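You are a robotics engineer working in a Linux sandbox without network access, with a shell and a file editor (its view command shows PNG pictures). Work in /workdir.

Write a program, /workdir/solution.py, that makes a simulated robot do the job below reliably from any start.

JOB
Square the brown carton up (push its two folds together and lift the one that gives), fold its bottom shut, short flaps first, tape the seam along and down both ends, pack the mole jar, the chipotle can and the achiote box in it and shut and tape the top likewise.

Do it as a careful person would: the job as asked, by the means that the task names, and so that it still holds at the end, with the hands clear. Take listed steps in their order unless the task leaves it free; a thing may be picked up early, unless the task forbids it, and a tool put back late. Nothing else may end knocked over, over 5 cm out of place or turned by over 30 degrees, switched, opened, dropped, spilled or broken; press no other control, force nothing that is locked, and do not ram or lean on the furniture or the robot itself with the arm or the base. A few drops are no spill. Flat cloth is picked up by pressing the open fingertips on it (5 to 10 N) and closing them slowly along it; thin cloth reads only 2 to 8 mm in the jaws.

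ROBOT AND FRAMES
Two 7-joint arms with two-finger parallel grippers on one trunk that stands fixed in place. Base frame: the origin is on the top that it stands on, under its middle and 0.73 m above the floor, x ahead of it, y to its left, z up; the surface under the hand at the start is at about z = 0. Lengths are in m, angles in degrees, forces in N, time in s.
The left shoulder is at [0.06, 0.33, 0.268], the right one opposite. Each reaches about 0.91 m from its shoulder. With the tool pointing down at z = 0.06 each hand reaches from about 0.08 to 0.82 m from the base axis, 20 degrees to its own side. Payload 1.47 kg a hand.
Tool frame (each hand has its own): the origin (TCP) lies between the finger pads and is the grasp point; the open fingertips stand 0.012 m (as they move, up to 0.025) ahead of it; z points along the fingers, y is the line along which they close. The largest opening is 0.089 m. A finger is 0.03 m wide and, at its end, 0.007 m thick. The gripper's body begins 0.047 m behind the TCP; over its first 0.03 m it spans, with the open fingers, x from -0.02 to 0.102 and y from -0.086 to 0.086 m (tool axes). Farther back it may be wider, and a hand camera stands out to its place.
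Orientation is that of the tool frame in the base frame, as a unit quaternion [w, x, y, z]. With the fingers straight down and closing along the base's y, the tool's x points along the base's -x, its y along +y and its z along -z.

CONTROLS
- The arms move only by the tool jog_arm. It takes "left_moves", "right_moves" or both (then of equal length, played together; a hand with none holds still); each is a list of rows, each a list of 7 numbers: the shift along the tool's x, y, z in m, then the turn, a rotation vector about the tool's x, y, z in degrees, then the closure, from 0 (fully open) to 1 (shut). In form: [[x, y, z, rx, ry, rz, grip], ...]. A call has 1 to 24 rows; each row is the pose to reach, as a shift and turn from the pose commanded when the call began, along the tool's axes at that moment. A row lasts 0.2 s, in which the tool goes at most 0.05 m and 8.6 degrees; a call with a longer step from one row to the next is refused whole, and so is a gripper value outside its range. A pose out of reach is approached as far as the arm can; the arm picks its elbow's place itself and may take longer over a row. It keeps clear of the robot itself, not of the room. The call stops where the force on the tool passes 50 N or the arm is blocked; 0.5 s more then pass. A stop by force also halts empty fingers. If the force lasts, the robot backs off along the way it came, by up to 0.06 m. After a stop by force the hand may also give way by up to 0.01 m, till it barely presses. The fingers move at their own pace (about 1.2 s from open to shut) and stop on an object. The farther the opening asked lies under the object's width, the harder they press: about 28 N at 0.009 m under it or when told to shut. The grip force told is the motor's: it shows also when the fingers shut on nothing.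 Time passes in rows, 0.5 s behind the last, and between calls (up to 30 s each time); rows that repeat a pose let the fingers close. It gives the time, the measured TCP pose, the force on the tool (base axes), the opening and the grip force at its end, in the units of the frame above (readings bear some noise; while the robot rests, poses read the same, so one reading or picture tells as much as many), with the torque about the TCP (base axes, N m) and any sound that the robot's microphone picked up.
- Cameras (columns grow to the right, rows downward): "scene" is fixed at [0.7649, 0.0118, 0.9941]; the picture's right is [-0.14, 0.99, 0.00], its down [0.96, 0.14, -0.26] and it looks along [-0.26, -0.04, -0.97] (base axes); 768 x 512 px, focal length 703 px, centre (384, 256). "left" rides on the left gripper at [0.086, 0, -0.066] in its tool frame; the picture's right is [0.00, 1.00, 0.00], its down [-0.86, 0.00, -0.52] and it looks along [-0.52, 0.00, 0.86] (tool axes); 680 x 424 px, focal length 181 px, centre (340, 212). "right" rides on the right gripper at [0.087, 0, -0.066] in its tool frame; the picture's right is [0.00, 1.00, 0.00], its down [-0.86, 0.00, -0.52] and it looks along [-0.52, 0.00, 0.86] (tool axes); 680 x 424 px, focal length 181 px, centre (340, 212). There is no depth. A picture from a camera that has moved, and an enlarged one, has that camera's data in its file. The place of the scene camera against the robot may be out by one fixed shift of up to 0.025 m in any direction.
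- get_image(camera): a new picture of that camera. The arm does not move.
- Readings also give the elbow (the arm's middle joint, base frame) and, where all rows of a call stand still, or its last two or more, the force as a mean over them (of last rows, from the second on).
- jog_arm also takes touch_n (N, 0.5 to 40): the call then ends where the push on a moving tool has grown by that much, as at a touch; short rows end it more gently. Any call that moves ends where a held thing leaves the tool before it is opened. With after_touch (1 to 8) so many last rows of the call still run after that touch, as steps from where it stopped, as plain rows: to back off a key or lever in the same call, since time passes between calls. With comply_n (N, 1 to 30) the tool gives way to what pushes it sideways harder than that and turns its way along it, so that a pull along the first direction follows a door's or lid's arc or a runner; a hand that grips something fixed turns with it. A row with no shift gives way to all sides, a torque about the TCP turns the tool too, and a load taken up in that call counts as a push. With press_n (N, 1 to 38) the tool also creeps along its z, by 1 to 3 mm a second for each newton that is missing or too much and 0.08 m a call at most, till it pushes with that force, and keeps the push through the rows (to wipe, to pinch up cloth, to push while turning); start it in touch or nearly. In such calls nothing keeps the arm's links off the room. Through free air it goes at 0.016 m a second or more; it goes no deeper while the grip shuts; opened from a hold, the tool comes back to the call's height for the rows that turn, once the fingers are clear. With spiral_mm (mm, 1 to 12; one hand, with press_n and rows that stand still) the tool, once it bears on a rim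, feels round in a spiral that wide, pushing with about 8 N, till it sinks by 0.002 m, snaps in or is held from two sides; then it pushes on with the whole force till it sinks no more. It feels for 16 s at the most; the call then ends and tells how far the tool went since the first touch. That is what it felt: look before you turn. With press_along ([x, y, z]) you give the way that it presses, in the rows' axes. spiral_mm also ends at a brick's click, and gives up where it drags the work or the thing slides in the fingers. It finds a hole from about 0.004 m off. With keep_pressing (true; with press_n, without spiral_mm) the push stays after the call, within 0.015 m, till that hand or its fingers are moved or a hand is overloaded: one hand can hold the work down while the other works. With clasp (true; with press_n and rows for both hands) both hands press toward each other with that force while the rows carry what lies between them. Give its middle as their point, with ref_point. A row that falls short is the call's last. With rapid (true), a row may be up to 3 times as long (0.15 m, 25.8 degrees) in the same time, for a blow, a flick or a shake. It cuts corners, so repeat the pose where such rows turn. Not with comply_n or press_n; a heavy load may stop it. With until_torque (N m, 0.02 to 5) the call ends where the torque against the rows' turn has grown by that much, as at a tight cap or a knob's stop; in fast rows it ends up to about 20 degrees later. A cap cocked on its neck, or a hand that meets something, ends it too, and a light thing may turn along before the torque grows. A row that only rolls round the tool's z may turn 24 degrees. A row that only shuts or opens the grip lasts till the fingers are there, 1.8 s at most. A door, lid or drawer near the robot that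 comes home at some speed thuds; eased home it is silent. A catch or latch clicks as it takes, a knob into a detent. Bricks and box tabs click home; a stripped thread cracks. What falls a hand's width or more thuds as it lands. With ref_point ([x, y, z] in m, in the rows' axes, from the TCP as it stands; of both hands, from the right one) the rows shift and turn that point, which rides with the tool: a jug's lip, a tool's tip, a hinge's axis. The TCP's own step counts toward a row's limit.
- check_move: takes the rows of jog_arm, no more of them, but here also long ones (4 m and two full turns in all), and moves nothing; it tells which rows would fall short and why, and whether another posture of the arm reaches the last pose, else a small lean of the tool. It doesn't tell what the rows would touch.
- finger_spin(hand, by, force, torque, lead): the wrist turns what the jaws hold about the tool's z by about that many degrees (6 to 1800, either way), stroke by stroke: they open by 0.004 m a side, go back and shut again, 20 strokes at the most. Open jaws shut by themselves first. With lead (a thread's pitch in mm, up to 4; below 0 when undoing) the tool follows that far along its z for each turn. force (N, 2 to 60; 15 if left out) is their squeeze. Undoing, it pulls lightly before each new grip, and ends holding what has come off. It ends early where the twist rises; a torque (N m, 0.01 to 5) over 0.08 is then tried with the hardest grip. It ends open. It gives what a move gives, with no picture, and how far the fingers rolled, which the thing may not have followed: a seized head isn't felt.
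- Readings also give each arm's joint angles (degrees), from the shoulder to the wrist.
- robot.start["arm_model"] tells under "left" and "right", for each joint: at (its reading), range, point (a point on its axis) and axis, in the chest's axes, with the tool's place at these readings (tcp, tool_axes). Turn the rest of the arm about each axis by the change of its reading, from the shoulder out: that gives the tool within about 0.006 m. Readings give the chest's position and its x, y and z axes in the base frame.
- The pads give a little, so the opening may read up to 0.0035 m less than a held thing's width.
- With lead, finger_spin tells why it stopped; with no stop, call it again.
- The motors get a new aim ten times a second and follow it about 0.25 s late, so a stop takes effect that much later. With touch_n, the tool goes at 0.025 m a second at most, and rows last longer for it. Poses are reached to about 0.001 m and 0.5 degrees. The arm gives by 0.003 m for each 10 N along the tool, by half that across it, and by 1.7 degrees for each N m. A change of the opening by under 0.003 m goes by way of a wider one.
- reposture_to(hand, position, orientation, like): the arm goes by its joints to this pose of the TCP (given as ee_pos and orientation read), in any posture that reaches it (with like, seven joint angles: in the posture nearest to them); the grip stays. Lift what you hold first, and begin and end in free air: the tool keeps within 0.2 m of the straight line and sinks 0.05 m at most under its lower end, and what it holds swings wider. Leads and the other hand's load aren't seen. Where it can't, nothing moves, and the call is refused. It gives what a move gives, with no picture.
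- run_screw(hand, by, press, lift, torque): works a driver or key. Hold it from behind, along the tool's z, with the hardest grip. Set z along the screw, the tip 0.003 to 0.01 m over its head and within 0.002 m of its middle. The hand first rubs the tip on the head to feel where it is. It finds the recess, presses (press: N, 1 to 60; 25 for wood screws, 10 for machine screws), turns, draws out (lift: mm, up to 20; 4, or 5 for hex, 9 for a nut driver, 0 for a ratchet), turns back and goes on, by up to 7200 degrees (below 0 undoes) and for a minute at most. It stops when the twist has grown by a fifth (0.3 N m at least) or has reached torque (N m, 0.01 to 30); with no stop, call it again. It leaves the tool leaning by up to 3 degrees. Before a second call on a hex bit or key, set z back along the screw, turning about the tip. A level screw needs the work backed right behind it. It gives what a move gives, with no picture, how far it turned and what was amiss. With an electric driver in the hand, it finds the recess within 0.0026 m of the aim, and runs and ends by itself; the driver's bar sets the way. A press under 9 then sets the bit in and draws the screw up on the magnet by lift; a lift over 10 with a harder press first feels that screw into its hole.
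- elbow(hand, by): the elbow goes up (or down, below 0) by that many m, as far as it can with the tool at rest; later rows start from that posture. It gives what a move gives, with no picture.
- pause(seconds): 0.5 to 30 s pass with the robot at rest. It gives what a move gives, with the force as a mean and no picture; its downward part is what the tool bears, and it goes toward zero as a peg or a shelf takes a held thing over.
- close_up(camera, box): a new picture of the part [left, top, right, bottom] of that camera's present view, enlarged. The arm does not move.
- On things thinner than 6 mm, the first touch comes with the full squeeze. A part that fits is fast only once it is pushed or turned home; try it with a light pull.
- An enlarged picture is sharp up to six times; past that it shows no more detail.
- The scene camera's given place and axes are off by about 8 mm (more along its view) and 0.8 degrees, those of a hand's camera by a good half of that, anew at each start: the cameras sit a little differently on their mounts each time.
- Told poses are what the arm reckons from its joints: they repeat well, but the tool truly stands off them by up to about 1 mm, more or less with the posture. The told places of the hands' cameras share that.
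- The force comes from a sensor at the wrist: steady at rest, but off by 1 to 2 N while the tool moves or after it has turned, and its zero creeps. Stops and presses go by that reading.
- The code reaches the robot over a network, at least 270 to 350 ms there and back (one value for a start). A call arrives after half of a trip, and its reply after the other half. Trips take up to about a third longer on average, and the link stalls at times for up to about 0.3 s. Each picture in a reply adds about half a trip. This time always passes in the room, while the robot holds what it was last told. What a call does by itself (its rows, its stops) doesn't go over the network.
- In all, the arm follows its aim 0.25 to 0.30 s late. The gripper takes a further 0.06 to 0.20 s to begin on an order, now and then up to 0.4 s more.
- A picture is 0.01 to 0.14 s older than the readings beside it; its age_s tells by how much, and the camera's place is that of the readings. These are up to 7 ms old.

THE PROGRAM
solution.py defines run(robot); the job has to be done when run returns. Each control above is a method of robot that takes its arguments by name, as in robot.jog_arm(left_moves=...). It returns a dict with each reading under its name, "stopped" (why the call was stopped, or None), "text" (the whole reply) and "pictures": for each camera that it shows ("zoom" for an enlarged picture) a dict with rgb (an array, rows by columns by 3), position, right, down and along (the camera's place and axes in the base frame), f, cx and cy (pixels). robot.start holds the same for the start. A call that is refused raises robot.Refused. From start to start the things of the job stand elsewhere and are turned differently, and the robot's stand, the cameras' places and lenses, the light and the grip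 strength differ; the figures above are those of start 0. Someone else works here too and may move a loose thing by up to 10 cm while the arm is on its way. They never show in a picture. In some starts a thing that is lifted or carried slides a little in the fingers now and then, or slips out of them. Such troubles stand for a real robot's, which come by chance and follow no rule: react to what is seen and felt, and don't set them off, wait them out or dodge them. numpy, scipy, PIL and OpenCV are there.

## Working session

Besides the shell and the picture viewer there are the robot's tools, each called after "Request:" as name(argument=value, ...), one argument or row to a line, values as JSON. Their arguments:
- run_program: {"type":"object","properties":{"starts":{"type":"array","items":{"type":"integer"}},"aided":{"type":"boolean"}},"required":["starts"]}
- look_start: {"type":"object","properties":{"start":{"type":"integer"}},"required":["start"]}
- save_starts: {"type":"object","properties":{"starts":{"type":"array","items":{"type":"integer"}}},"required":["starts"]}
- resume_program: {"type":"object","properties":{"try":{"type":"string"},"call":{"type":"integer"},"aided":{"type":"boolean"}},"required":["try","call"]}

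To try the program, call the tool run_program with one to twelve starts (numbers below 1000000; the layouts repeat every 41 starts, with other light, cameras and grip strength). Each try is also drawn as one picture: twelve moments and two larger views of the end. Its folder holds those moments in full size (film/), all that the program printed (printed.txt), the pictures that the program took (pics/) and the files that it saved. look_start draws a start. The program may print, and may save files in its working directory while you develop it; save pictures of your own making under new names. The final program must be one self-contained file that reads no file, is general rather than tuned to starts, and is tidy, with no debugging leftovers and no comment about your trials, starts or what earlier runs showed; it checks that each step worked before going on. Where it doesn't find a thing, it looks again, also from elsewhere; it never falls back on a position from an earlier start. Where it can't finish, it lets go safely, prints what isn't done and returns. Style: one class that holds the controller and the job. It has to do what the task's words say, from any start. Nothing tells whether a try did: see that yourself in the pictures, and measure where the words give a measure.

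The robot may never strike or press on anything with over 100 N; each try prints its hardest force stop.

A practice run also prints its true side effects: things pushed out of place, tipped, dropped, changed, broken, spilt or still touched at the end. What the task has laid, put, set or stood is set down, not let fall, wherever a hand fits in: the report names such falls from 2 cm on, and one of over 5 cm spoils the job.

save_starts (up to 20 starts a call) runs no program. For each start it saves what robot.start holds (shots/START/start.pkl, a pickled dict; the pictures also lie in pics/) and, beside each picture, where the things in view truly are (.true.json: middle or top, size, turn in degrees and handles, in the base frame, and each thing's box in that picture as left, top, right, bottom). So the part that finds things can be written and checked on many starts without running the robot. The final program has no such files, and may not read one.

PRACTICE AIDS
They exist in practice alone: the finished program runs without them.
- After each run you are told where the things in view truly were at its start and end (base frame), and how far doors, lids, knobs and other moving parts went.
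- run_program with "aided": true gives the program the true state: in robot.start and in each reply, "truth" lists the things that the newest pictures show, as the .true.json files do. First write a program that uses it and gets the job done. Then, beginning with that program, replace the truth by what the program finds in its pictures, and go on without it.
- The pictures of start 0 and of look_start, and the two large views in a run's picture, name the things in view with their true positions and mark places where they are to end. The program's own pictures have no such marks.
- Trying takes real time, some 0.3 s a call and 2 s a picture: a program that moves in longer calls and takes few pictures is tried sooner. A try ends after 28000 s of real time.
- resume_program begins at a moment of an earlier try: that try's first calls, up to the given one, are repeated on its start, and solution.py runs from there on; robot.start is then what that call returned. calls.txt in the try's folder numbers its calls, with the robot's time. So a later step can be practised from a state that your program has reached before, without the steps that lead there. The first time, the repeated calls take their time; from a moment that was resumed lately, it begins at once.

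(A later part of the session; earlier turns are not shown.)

```bash
cd /workdir && awk '/== 6 /,/== 7 /' runs/055_start33/out.txt; ls runs/055_start33 | head -30; ls runs/055_start33/pics | sed -n 1,200p | tr '\n' ' ' | cut -c1-1500
```

```text
== 6 tape the first half of the bottom seam call 127 t=241
 see carton 0.513 -0.056 123 q0.94 err -1 2 1.1
 see gun 0.706 -0.470 172 q0.72 err -1 -1 0.6
handle -0.4
roll [ 2.  -3.1  0.1] 0
roll [ 2.4 -3.9 -0.8] 2
roll [ 0.9 -0.7  8. ] 5
roll [ 0.6 -0.6  8.2] 6
roll [ 0.7 -0.5  7.6] 8
no glide right
 see carton 0.514 -0.057 122 q0.92 err -0 1 0.2
tape [ 3 44 54 67 65 62 58 58 54 53]
Trying to tape the first half of the bottom seam: the tape has not stuck all along.
TROUBLE 179 check_strip
 see carton 0.513 -0.056 124 q0.89 err -1 2 1.8
 see gun 0.709 -0.471 172 q0.72 
 see gun 0.707 -0.470 172 q0.73 err -0 -1 0.1
handle -0.4
roll [ 2.1 -3.9 -0.4] 1
roll [ 2.  -3.7 -0.6] 2
roll [ 0.7 -0.7  7.1] 4
roll [ 0.4 -0.7  7.6] 5
roll [ 0.4 -0.8  7.1] 7
no glide right
 see carton 0.515 -0.057 123 q0.92 err -0 0 0.9
tape [53 52 52 64 62 64 63 57 55 54]
== 7 turn the carton round call 236 t=424
calls.txt
film
film.png
log.pkl
look_115.pkl
look_132.pkl
look_136.pkl
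look_14.pkl
look_179.pkl
look_184.pkl
look_193.pkl
look_197.pkl
look_236.pkl
look_242.pkl
look_258.pkl
look_274.pkl
look_287.pkl
look_295.pkl
look_337.pkl
look_343.pkl
look_359.pkl
look_36.pkl
look_370.pkl
look_379.pkl
look_390.pkl
look_399.pkl
look_407.pkl
look_417.pkl
look_423.pkl
look_431.pkl
000_left.json 000_left.png 000_right.json 000_right.png 000_scene.json 000_scene.png 008_scene.json 008_scene.png 009_left.json 009_left.png 010_right.json 010_right.png 015_scene.json 015_scene.png 016_left.json 016_left.png 017_right.json 017_right.png 024_scene.json 024_scene.png 028_scene.json 028_scene.png 030_scene.json 030_scene.png 036_scene.json 036_scene.png 040_scene.json 040_scene.png 042_scene.json 042_scene.png 043_left.json 043_left.png 044_right.json 044_right.png 053_scene.json 053_scene.png 054_left.json 054_left.png 055_right.json 055_right.png 063_scene.json 063_scene.png 066_scene.json 066_scene.png 067_left.json 067_left.png 068_right.json 068_right.png 077_scene.json 077_scene.png 078_left.json 078_left.png 079_right.json 079_right.png 086_scene.json 086_scene.png 097_scene.json 097_scene.png 098_left.json 098_left.png 099_right.json 099_right.png 106_scene.json 106_scene.png 109_scene.json 109_scene.png 113_scene.json 113_scene.png 114_left.json 114_left.png 115_right.json 115_right.png 123_scene.json 123_scene.png 126_scene.json 126_scene.png 132_scene.json 132_scene.png 133_left.json 133_left.png 134_right.json 134_right.png 139_scene.json 139_scene.png 147_scene.json 147_scene.png 150_scene.json 150_scene.png 151_left.json 151_left.png 152_right.json 152_right.png 155_scene.json 155_scene.png 156_right.json 156_right.png 160_right.json 160_right.png 164_right.json 164_right.png 201_scene.json 201_scene.png 202_left.json 202_left.png 203_right.json 2
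```

```bash
cd /workdir && cat > dev/tapeview.py <<'E'
import sys,pickle,numpy as np
from PIL import Image
sys.path.insert(0,'/workdir')
ims=[]
for a in sys.argv[1:]:
    r,n=a.split(':')
    L=pickle.load(open('/workdir/runs/%s/look_%s.pkl'%(r,n),'rb'))
    im=Image.fromarray(L[-1]['right']['rgb']).crop((200,130,480,424)).resize((560,588),Image.BICUBIC)
    ims.append(im)
W=Image.new('RGB',(560*min(3,len(ims)),588*((len(ims)+2)//3)))
for i,im in enumerate(ims): W.paste(im,(560*(i%3),588*(i//3)))
W.save('/tmp/m.png')
E
python3 dev/tapeview.py 055_start33:179 055_start33:236 055_start31:191; for s in 26 30 31 32; do grep -B8 "tape has not" runs/055_start$s/out.txt | grep -E "roll|tape \[|see"; echo; done
```

```text
roll [ 2.3 -2.8 -0.7] 0
roll [ 2.5 -3.6 -0.7] 2
roll [ 1.1 -0.6  7. ] 4
roll [ 0.7 -0.   7.1] 6
roll [ 0.9 -0.8  7.1] 7
 see carton 0.594 -0.003 -58 q0.92 err 2 1 -0.2
tape [ 0 43 48 66 63 61 59 56 53 50]

roll [ 1.7 -3.3 -0.5] 0
roll [ 2.  -3.8 -0.4] 2
roll [ 0.7 -1.   7.3] 4
roll [ 0.5 -0.6  7.3] 6
roll [ 0.6 -0.6  7.8] 7
 see carton 0.643 -0.059 -57 q0.89 err 1 2 1.1
tape [ 0 44 45 75 66 64 63 64 60 61]

roll [ 1.  -4.  -0.3] 2
roll [-0.  -1.1  7.4] 5
roll [ 0.4 -0.7  7.7] 6
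roll [ 0.3 -1.2  7.2] 8
 see carton 0.514 -0.063 115 q0.93 err -1 2 1.0
tape [45 44  0  6 65 65 64 64 63 61]
roll [ 1.3 -4.   0.4] 1
roll [ 0.8 -3.8 -0.2] 1
roll [ 0.3 -1.   7.1] 4
roll [ 0.4 -1.   7.9] 6
roll [ 0.5 -0.1  6.3] 7
 see carton 0.513 -0.066 -74 q0.90 err -1 2 0.1
tape [ 1 46 50 69 65 64 67 66 69 70]

roll [ 2.6 -4.  -1. ] 2
roll [ 0.8 -0.7  7.4] 4
roll [ 0.4 -1.3  6.7] 6
roll [ 0.  -1.   7.7] 7
 see carton 0.543 -0.017 -57 q0.96 err 0 -2 -0.0
tape [ 1 42 46 66 64 62 59 58 56 56]
```

View /tmp/m.png

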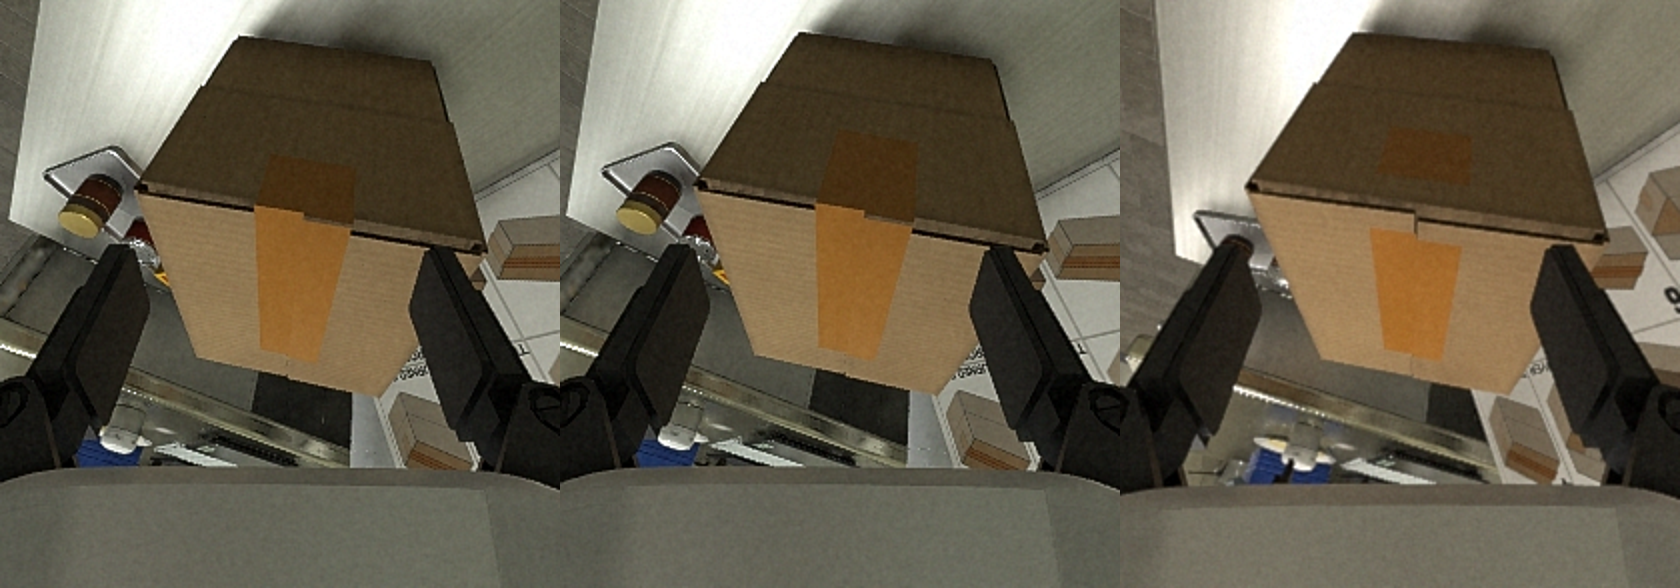

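```bash
cd /workdir && cat > dev/rolls.py <<'E'
import glob,re,sys,numpy as np
for f in sorted(sum((glob.glob('/workdir/runs/%s*/out.txt'%g) for g in sys.argv[1:]),[])):
    rolls=[];step=None;h=None
    for l in open(f):
        if l.startswith('=='): step=l.split()[1]
        if l.startswith('handle'): rolls=[];h=l.split()[1]
        if l.startswith('roll'):
            v=np.array(re.findall(r'-?\d+\.\d*',l),float); rolls.append('%.1f(%s)'%(np.linalg.norm(v),l.split()[-1]))
        if l.startswith('tape ['):
            v=np.array(re.findall(r'\d+',l),int)
            print(f.split('/')[-2],step,h,*rolls[:3],'BAD %s'%np.where(v<9)[0] if v.min()<9 else '')
E
python3 dev/rolls.py 046 047 054 055 | awk '{ if ($0 ~ /BAD/ || $4 ~ /\(0\)/ || $4+0<3.9) print }'; python3 dev/rolls.py 046 047 054 055 | wc -l; sed -n 1,40p dev/gunlog.py
```

```text
046_start14 6 -1.0 4.0(0) 4.1(1) 6.7(3) 
046_start14 8 -1.0 3.9(0) 3.8(1) 7.8(3) BAD [0]
046_start14 8 -1.1 3.7(0) 4.7(2) 7.6(4) 
046_start14 17 -1.2 4.1(1) 3.8(1) 7.8(4) BAD [0]
046_start15 17 0.2 3.8(1) 4.5(3) 6.8(5) 
046_start16 6 -0.6 3.7(1) 4.5(2) 7.4(4) 
047_start12 17 -1.3 3.8(1) 3.8(3) 7.0(5) 
054_start19 6 -0.7 3.6(1) 4.5(2) 7.6(4) 
054_start20 6 -1.8 3.8(1) 4.6(2) 7.0(4) 
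054_start22 6 -1.7 3.8(1) 4.5(2) 6.7(4) 
055_start25 6 4.1 3.7(1) 4.5(2) 7.6(4) 
055_start25 8 -0.1 3.6(1) 3.8(3) 7.6(5) 
055_start25 19 0.1 3.2(0) 4.1(2) 7.3(4) 
055_start26 6 -1.1 3.8(1) 4.1(2) 7.4(4) 
055_start26 8 -1.0 3.7(0) 4.4(2) 7.1(4) BAD [0]
055_start26 8 -1.1 3.3(1) 4.4(2) 7.2(4) 
055_start26 17 -1.1 3.3(2) 4.7(3) 7.6(5) 
055_start28 8 -0.6 3.8(1) 4.1(1) 8.2(3) 
055_start30 8 -0.5 3.7(0) 4.3(2) 7.4(4) BAD [0]
055_start30 8 -0.3 3.8(1) 4.5(2) 7.7(4) 
055_start31 6 0.3 4.0(1) 4.1(2) 7.5(5) BAD [2 3]
055_start31 8 -0.1 4.2(1) 3.9(1) 7.2(4) BAD [0]
055_start32 6 -0.5 3.7(0) 4.0(2) 7.0(4) 
055_start32 8 -0.7 3.7(0) 4.9(2) 7.5(4) BAD [0]
055_start33 6 -0.4 3.7(0) 4.6(2) 8.1(5) BAD [0]
055_start33 17 -0.3 3.7(2) 5.1(3) 6.5(5) 
91
import sys; sys.path.insert(0,'/workdir/dev')
from lib import *
L=readlog('runs/'+sys.argv[1])
for k in range(int(sys.argv[2]),int(sys.argv[3])):
    c,a,r=L[k]
    if 'right_ee_pos' not in r: continue
    T={t['name']:t for t in r.get('truth',[])}; g=T.get('red tape gun'); w,x,y,z=r['right_orientation']; R=Rot.from_quat([x,y,z,w]).as_matrix()
    print(k,c[:3],[h[0] for h in a if 'moves' in h],r['right_ee_pos'],r['right_wrist_force'],r['right_gripper_width'],g and np.round(1e3*R.T@(np.array(g['centre'])-r['right_ee_pos'])),g and np.round(1e3*R.T@(np.array(g['handles'][0])-r['right_ee_pos'])),(r.get('heard') or '').count('rip'))
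```

```bash
cd /workdir && python3 dev/gunlog.py 055_start33 143 164; echo; python3 dev/gunlog.py 055_start33 203 220; echo;  python3 dev/gunlog.py 055_start31 155 180
```

```text
144 jog ['r'] [0.6304, -0.2476, 0.4121] [-0.4, 0.3, -4.7] 0.0221 [-47.  17.   8.] [46. -0.  9.] 0
145 pau [] [0.6304, -0.2475, 0.4122] [-0.3, 0.3, -4.7] 0.0221 [-47.  17.   8.] [46.  0.  8.] 0
146 jog ['r'] [0.6196, -0.2319, 0.3166] [-0.1, 0.0, -4.6] 0.0221 [-47.  17.   9.] [47.  0.  8.] 0
147 jog ['r'] [0.6157, -0.2255, 0.3165] [-0.1, 0.1, -4.6] 0.0221 [-47.  18.   9.] [46.  1.  8.] 0
148 jog ['r'] [0.6122, -0.2214, 0.3168] [1.7, -3.2, -4.0] 0.0221 [-47.  18.   8.] [47.  0.  8.] 0
149 jog ['r'] [0.6114, -0.2213, 0.3365] [1.7, -2.9, -4.5] 0.0221 [-47.  18.   8.] [47. -0.  8.] 0
150 jog ['r'] [0.6113, -0.2205, 0.3367] [1.7, -3.5, -4.6] 0.0221 [-47.  18.   8.] [47.  0.  8.] 1
151 jog ['r'] [0.611, -0.2202, 0.3548] [2.1, -3.7, -5.4] 0.0221 [-47.  18.   9.] [47.  0.  8.] 1
152 jog ['r'] [0.5979, -0.1972, 0.3968] [-0.4, 0.3, -4.7] 0.0221 [-47.  18.   8.] [47. -0.  8.] 0
153 jog ['r'] [0.598, -0.1975, 0.3926] [-0.3, 0.3, -4.3] 0.0221 [-47.  18.   8.] [47. -1.  8.] 0
154 jog ['r'] [0.598, -0.1974, 0.388] [-0.3, 0.2, -4.6] 0.0221 [-47.  18.   8.] [46. -0.  8.] 0
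155 jog ['r'] [0.5978, -0.1973, 0.3838] [-0.2, 0.1, -4.2] 0.0221 [-47.  18.   8.] [47. -0.  8.] 0
156 jog ['r'] [0.5981, -0.1974, 0.3825] [0.1, -0.4, 0.2] 0.0221 [-46.  18.   8.] [47.  0.  8.] 1
157 jog ['r'] [0.5983, -0.1976, 0.382] [0.1, -0.8, 4.2] 0.0221 [-47.  18.   8.] [47.  0.  8.] 0
158 jog ['r'] [0.598, -0.1976, 0.382] [0.5, -0.4, 2.0] 0.0221 [-47.  18.   8.] [46. -0.  8.] 1
159 jog ['r'] [0.5759, -0.164, 0.3819] [0.6, -0.5, 3.4] 0.0221 [-47.  18.   9.] [47.  0.  8.] 1
160 jog ['l'] [0.5761, -0.164, 0.3819] [0.3, -0.1, 2.7] 0.0221 [-47.  18.   8.] [47.  1.  8.] 0
161 jog ['r'] [0.5485, -0.122, 0.3819] [0.3, -0.4, 3.6] 0.0221 [-47.  17.   8.] [47.  1.  8.] 1
162 jog ['r'] [0.5482, -0.1223, 0.3819] [0.6, 0.4, 2.3] 0.0221 [-47.  17.   8.] [47.  0.  8.] 0
163 jog ['r'] [0.5211, -0.0807, 0.3819] [0.4, -0.3, 3.0] 0.0221 [-47.  17.   9.] [47.  0.  9.] 2

203 jog ['r'] [0.6323, -0.2468, 0.4131] [-0.2, 0.3, -4.9] 0.0221 [-48.  17.   8.] [45. -0.  8.] 0
205 jog ['r'] [0.6323, -0.2467, 0.4127] [-0.3, 0.3, -4.8] 0.0221 [-48.  17.   8.] [46. -0.  9.] 0
206 pau [] [0.6323, -0.2467, 0.4127] [-0.2, 0.2, -4.7] 0.0221 [-48.  17.   8.] [46. -0.  9.] 0
207 jog ['r'] [0.622, -0.2308, 0.317] [0.0, 0.1, -4.7] 0.0221 [-48.  17.   8.] [45.  0.  8.] 0
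208 jog ['r'] [0.6172, -0.2243, 0.3168] [0.0, -0.4, -4.7] 0.0221 [-48.  18.   8.] [46.  0.  9.] 0
209 jog ['r'] [0.6132, -0.2207, 0.3178] [2.1, -3.6, -4.6] 0.0221 [-48.  18.   8.] [46.  0.  8.] 0
210 jog ['r'] [0.6136, -0.2208, 0.3357] [1.9, -3.7, -5.1] 0.0221 [-48.  18.   8.] [46. -0.  8.] 1
211 jog ['r'] [0.6136, -0.2207, 0.3549] [1.8, -3.5, -5.3] 0.0221 [-48.  18.   8.] [45.  0.  8.] 1
212 jog ['r'] [0.5983, -0.1975, 0.3963] [-0.1, -0.1, -4.9] 0.0221 [-48.  18.   8.] [45. -1.  8.] 0
213 jog ['r'] [0.5984, -0.1965, 0.3924] [0.0, 0.0, -4.8] 0.0221 [-48.  18.   8.] [45. -0.  9.] 0
214 jog ['r'] [0.5987, -0.1965, 0.3881] [-0.1, 0.3, -4.6] 0.0221 [-48.  18.   8.] [45. -0.  9.] 0
215 jog ['r'] [0.5987, -0.1971, 0.3839] [-0.1, 0.3, -4.7] 0.0221 [-48.  18.   9.] [46.  0.  8.] 0
216 jog ['r'] [0.5992, -0.1971, 0.3831] [0.4, -0.7, 2.0] 0.0221 [-48.  18.   8.] [45. -0.  8.] 1
217 jog ['r'] [0.5765, -0.1637, 0.383] [0.5, -0.5, 2.4] 0.0221 [-48.  17.   8.] [45.  0.  8.] 1
218 jog ['l'] [0.5766, -0.1636, 0.3829] [0.2, -0.7, 2.8] 0.0221 [-48.  17.   8.] [46.  0.  8.] 0
219 jog ['r'] [0.5491, -0.1222, 0.3825] [0.2, -0.5, 2.9] 0.0221 [-47.  18.   8.] [46. -1.  8.] 1

155 jog ['r'] [0.6523, -0.4671, 0.1367] [0.0, 0.1, -3.9] 0.0221 [-46.  17.   8.] [47. -0.  8.] 0
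156 rep [] [0.6997, -0.4973, 0.1873] [0.2, 0.3, -4.3] 0.0221 [-46.  17.   8.] [47. -1.  8.] 0
157 rep [] [0.7203, -0.4682, 0.2799] [0.6, 1.0, -4.0] 0.0221 [-47.  17.   8.] [47. -1.  8.] 0
158 rep [] [0.6881, -0.3838, 0.3708] [-0.1, 1.3, -4.3] 0.0221 [-47.  16.  10.] [47. -1.  9.] 0
159 rep [] [0.5956, -0.2708, 0.4137] [-0.5, 2.2, -4.5] 0.0221 [-50.  16.  10.] [44. -0.  8.] 0
160 jog ['r'] [0.5971, -0.2715, 0.4131] [-0.5, 2.0, -4.5] 0.0221 [-50.  17.  10.] [43. -0.  7.] 0
162 jog ['r'] [0.597, -0.272, 0.4136] [-0.2, 2.2, -4.8] 0.0221 [-50.  17.   9.] [44. -1.  8.] 0
163 pau [] [0.5969, -0.2718, 0.4135] [0.0, 2.3, -4.9] 0.0221 [-50.  17.   9.] [44. -1.  8.] 0
164 jog ['r'] [0.589, -0.2538, 0.3169] [-0.6, 1.9, -4.4] 0.0221 [-50.  17.  10.] [43. -1.  7.] 0
165 jog ['r'] [0.5862, -0.2464, 0.3172] [-0.1, 0.7, -4.6] 0.0221 [-49.  17.  10.] [44. -0.  7.] 0
166 jog ['r'] [0.5843, -0.2431, 0.3179] [0.8, -2.0, -3.8] 0.0221 [-50.  17.   9.] [43. -0.  7.] 0
167 jog ['r'] [0.5844, -0.2432, 0.3363] [1.0, -1.5, -5.1] 0.0221 [-50.  17.   9.] [44. -2.  8.] 1
168 jog ['r'] [0.5844, -0.2429, 0.3552] [0.9, -1.7, -5.2] 0.0221 [-49.  17.   9.] [44. -1.  8.] 1
169 jog ['r'] [0.5731, -0.2162, 0.3971] [-0.3, 1.7, -4.5] 0.0221 [-50.  17.  10.] [43. -0.  7.] 0
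170 jog ['r'] [0.5732, -0.2165, 0.3937] [-0.7, 2.2, -4.0] 0.0221 [-50.  17.  10.] [44. -1.  7.] 0
171 jog ['r'] [0.5731, -0.2164, 0.3895] [-0.6, 2.1, -4.2] 0.0221 [-50.  17.  10.] [44. -1.  7.] 0
172 jog ['r'] [0.5732, -0.2159, 0.3868] [-0.2, 2.0, -4.2] 0.0221 [-50.  17.  10.] [43. -1.  7.] 0
173 jog ['r'] [0.5735, -0.2165, 0.3852] [-0.5, 1.3, 2.1] 0.0221 [-50.  17.  10.] [43. -1.  7.] 1
174 jog ['r'] [0.5581, -0.1802, 0.3849] [-0.1, 1.2, 2.5] 0.0221 [-50.  17.  10.] [43. -0.  7.] 1
175 jog ['l'] [0.5581, -0.1794, 0.3845] [-0.4, 2.1, -2.6] 0.0221 [-49.  17.   9.] [44. -1.  7.] 0
176 jog ['l'] [0.5586, -0.1802, 0.3849] [0.2, 1.9, -3.1] 0.0221 [-50.  17.   9.] [44. -0.  8.] 0
177 jog ['r'] [0.5589, -0.1804, 0.3844] [-0.1, 1.3, 2.5] 0.0221 [-50.  16.   9.] [43. -1.  8.] 0
178 jog ['r'] [0.5394, -0.1349, 0.3842] [0.3, 1.6, 2.8] 0.0221 [-50.  17.  10.] [43. -1.  7.] 1
179 jog ['r'] [0.5198, -0.0884, 0.384] [0.2, 1.1, 2.3] 0.0221 [-50.  16.   9.] [43. -0.  7.] 2
```

```bash
cd /workdir && cat dev/ed.py && python3 - <<'E'
import sys; sys.path.insert(0,'dev')
from ed import *
sub('e_job','''        for most in (0.04, 0.006):
            self.roll(0.019 * UP, along, 4.5, rest, 0.002, most)
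        self.press("right", along, 4.5, rest, 0.002, 0.006)
        self.go("right", self.roller_at(wall - 0.006, -0.008), self.roller_at(wall, 0.026), self.roller_at(0.018 - END, 0.024), step=0.008)
''','''        for most in (0.04, 0.006):
            self.roll((0.0195 if self.upright else 0.0225) * UP, along, 5.1, rest, 0.002, most)
        self.press("right", along, 5.1, rest, 0.002, 0.006)
        wall = (self.on_gun(ROLLER) - middle) @ along
        print("wall", wall + END + ROLLER_RADIUS)  # DEV
        self.go("right", self.roller_at(wall - 0.006, -0.008), self.roller_at(wall, 0.026), self.roller_at(wall + 0.028, 0.024), step=0.008)
''','''        along, wall, steps = axes_of(self.pose["carton"], left=True)[1], -END - ROLLER_RADIUS, self.strip_way(self.pose["carton"])
''','''        (middle, along, _), steps = axes_of(self.pose["carton"], left=True), self.strip_way(self.pose["carton"])
''','''    def handle_width(self):
''','''    def on_gun(self, point):
        """Where a point of the held gun is."""
        place, axes = self.measured("right")
        return place + axes @ rot(Y, self.gun_tilt) @ point

    def handle_width(self):
''','''        place, axes = self.measured("right")
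        u, v = view.project(place + axes @ rot(Y, self.gun_tilt) @ vec(0.07, 0, -0.009))[0].astype(int)
''','''        u, v = view.project(self.on_gun(vec(0.07, 0, -0.009)))[0].astype(int)
''')
E
./go.sh 0 99; head -20 runs/055_start26/out.txt; SEE=1 timeout 500 python3 dev/dry.py 17,38 2>&1 | tail -40
```

```text
def sub(p,*pairs):
    p='/workdir/src/'+p.replace('.py','')+'.py' if '/' not in p else p; s=open(p).read()
    for a,b in zip(pairs[::2],pairs[1::2]):
        assert s.count(a)==1,(p,s.count(a),a)
        s=s.replace(a,b)
    open(p,'w').write(s)
def cut(p,a,b,new):
    p='/workdir/src/'+p.replace('.py','')+'.py' if '/' not in p else p; s=open(p).read(); i=s.index(a); j=s.index(b,i) if b else len(s); open(p,'w').write(s[:i]+new+s[j:])
== 0 find the things call 0 t=0
 see carton 0.610 -0.154 90 q0.93 
 see leaflet 0.336 -0.030 -19 q0.23 
swing left [ 15.   0.   6. 115.  -0.  65.  21.] [ 29.6   0.2  -8.6 114.8   0.1  65.3  21. ] None
 see carton 0.609 -0.153 90 q0.97 err 2 2 -0.5
 see carton 0.609 -0.156 90 q-2.59 err 2 -1 -0.2
 see leaflet 0.337 -0.045 -20 q0.27 
 see gun 0.687 -0.443 195 q0.82 err -1 -2 0.7
 see box 0.534 0.311 274 q0.31 err -182 79 21.2
 see can 0.629 0.267 252 q0.29 err 2 1 0.0
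 see jar 0.539 0.301 306 q0.00 err -0 1 0.0
 see jar 0.539 0.301 131 q0.00 err -0 1 0.0
Trying to find the things: the mole jar is not to be seen.
TROUBLE 8 
 see carton 0.610 -0.155 90 q0.99 err 3 -0 0.2
 see leaflet 0.337 -0.045 -20 q0.27 
 see carton 0.610 -0.156 90 q0.97 err 2 -2 -0.1
 see carton 0.610 -0.152 90 q-2.06 err 2 2 0.2
 see leaflet 0.335 -0.041 -20 q0.27 
 see gun 0.688 -0.440 195 q0.75 err -0 1 0.6
17: cpu 10
   [1] reach 0.14 left leaflet gap 0.034 ball 1 slack 6 haste 11 [ 29 -28 -33 175 153 -11 -91]; reach -9.0 right no posture; TROUBLE the right arm has no room to work ['square', 'raise_walls', 'approach', 'reach']
38: cpu 3
   [0] TROUBLE the flat carton is not to be seen ['survey', 'survey']
```

```bash
cd /workdir && python3 - <<'E'
import sys; sys.path.insert(0,'dev')
from ed import *
sub('d_find','''        for name, beside in (("tape gun", None), ("achiote box", None), ("chipotle can", "achiote box"), ("mole jar", "chipotle can")):
''','''        goods = list(GOODS)[::1 if self.failures == 2 else -1]
        for name, beside in zip(["tape gun", *goods], [None, None, *goods]):
''')
E
./go.sh 0 99
```

```text
(no output)
```

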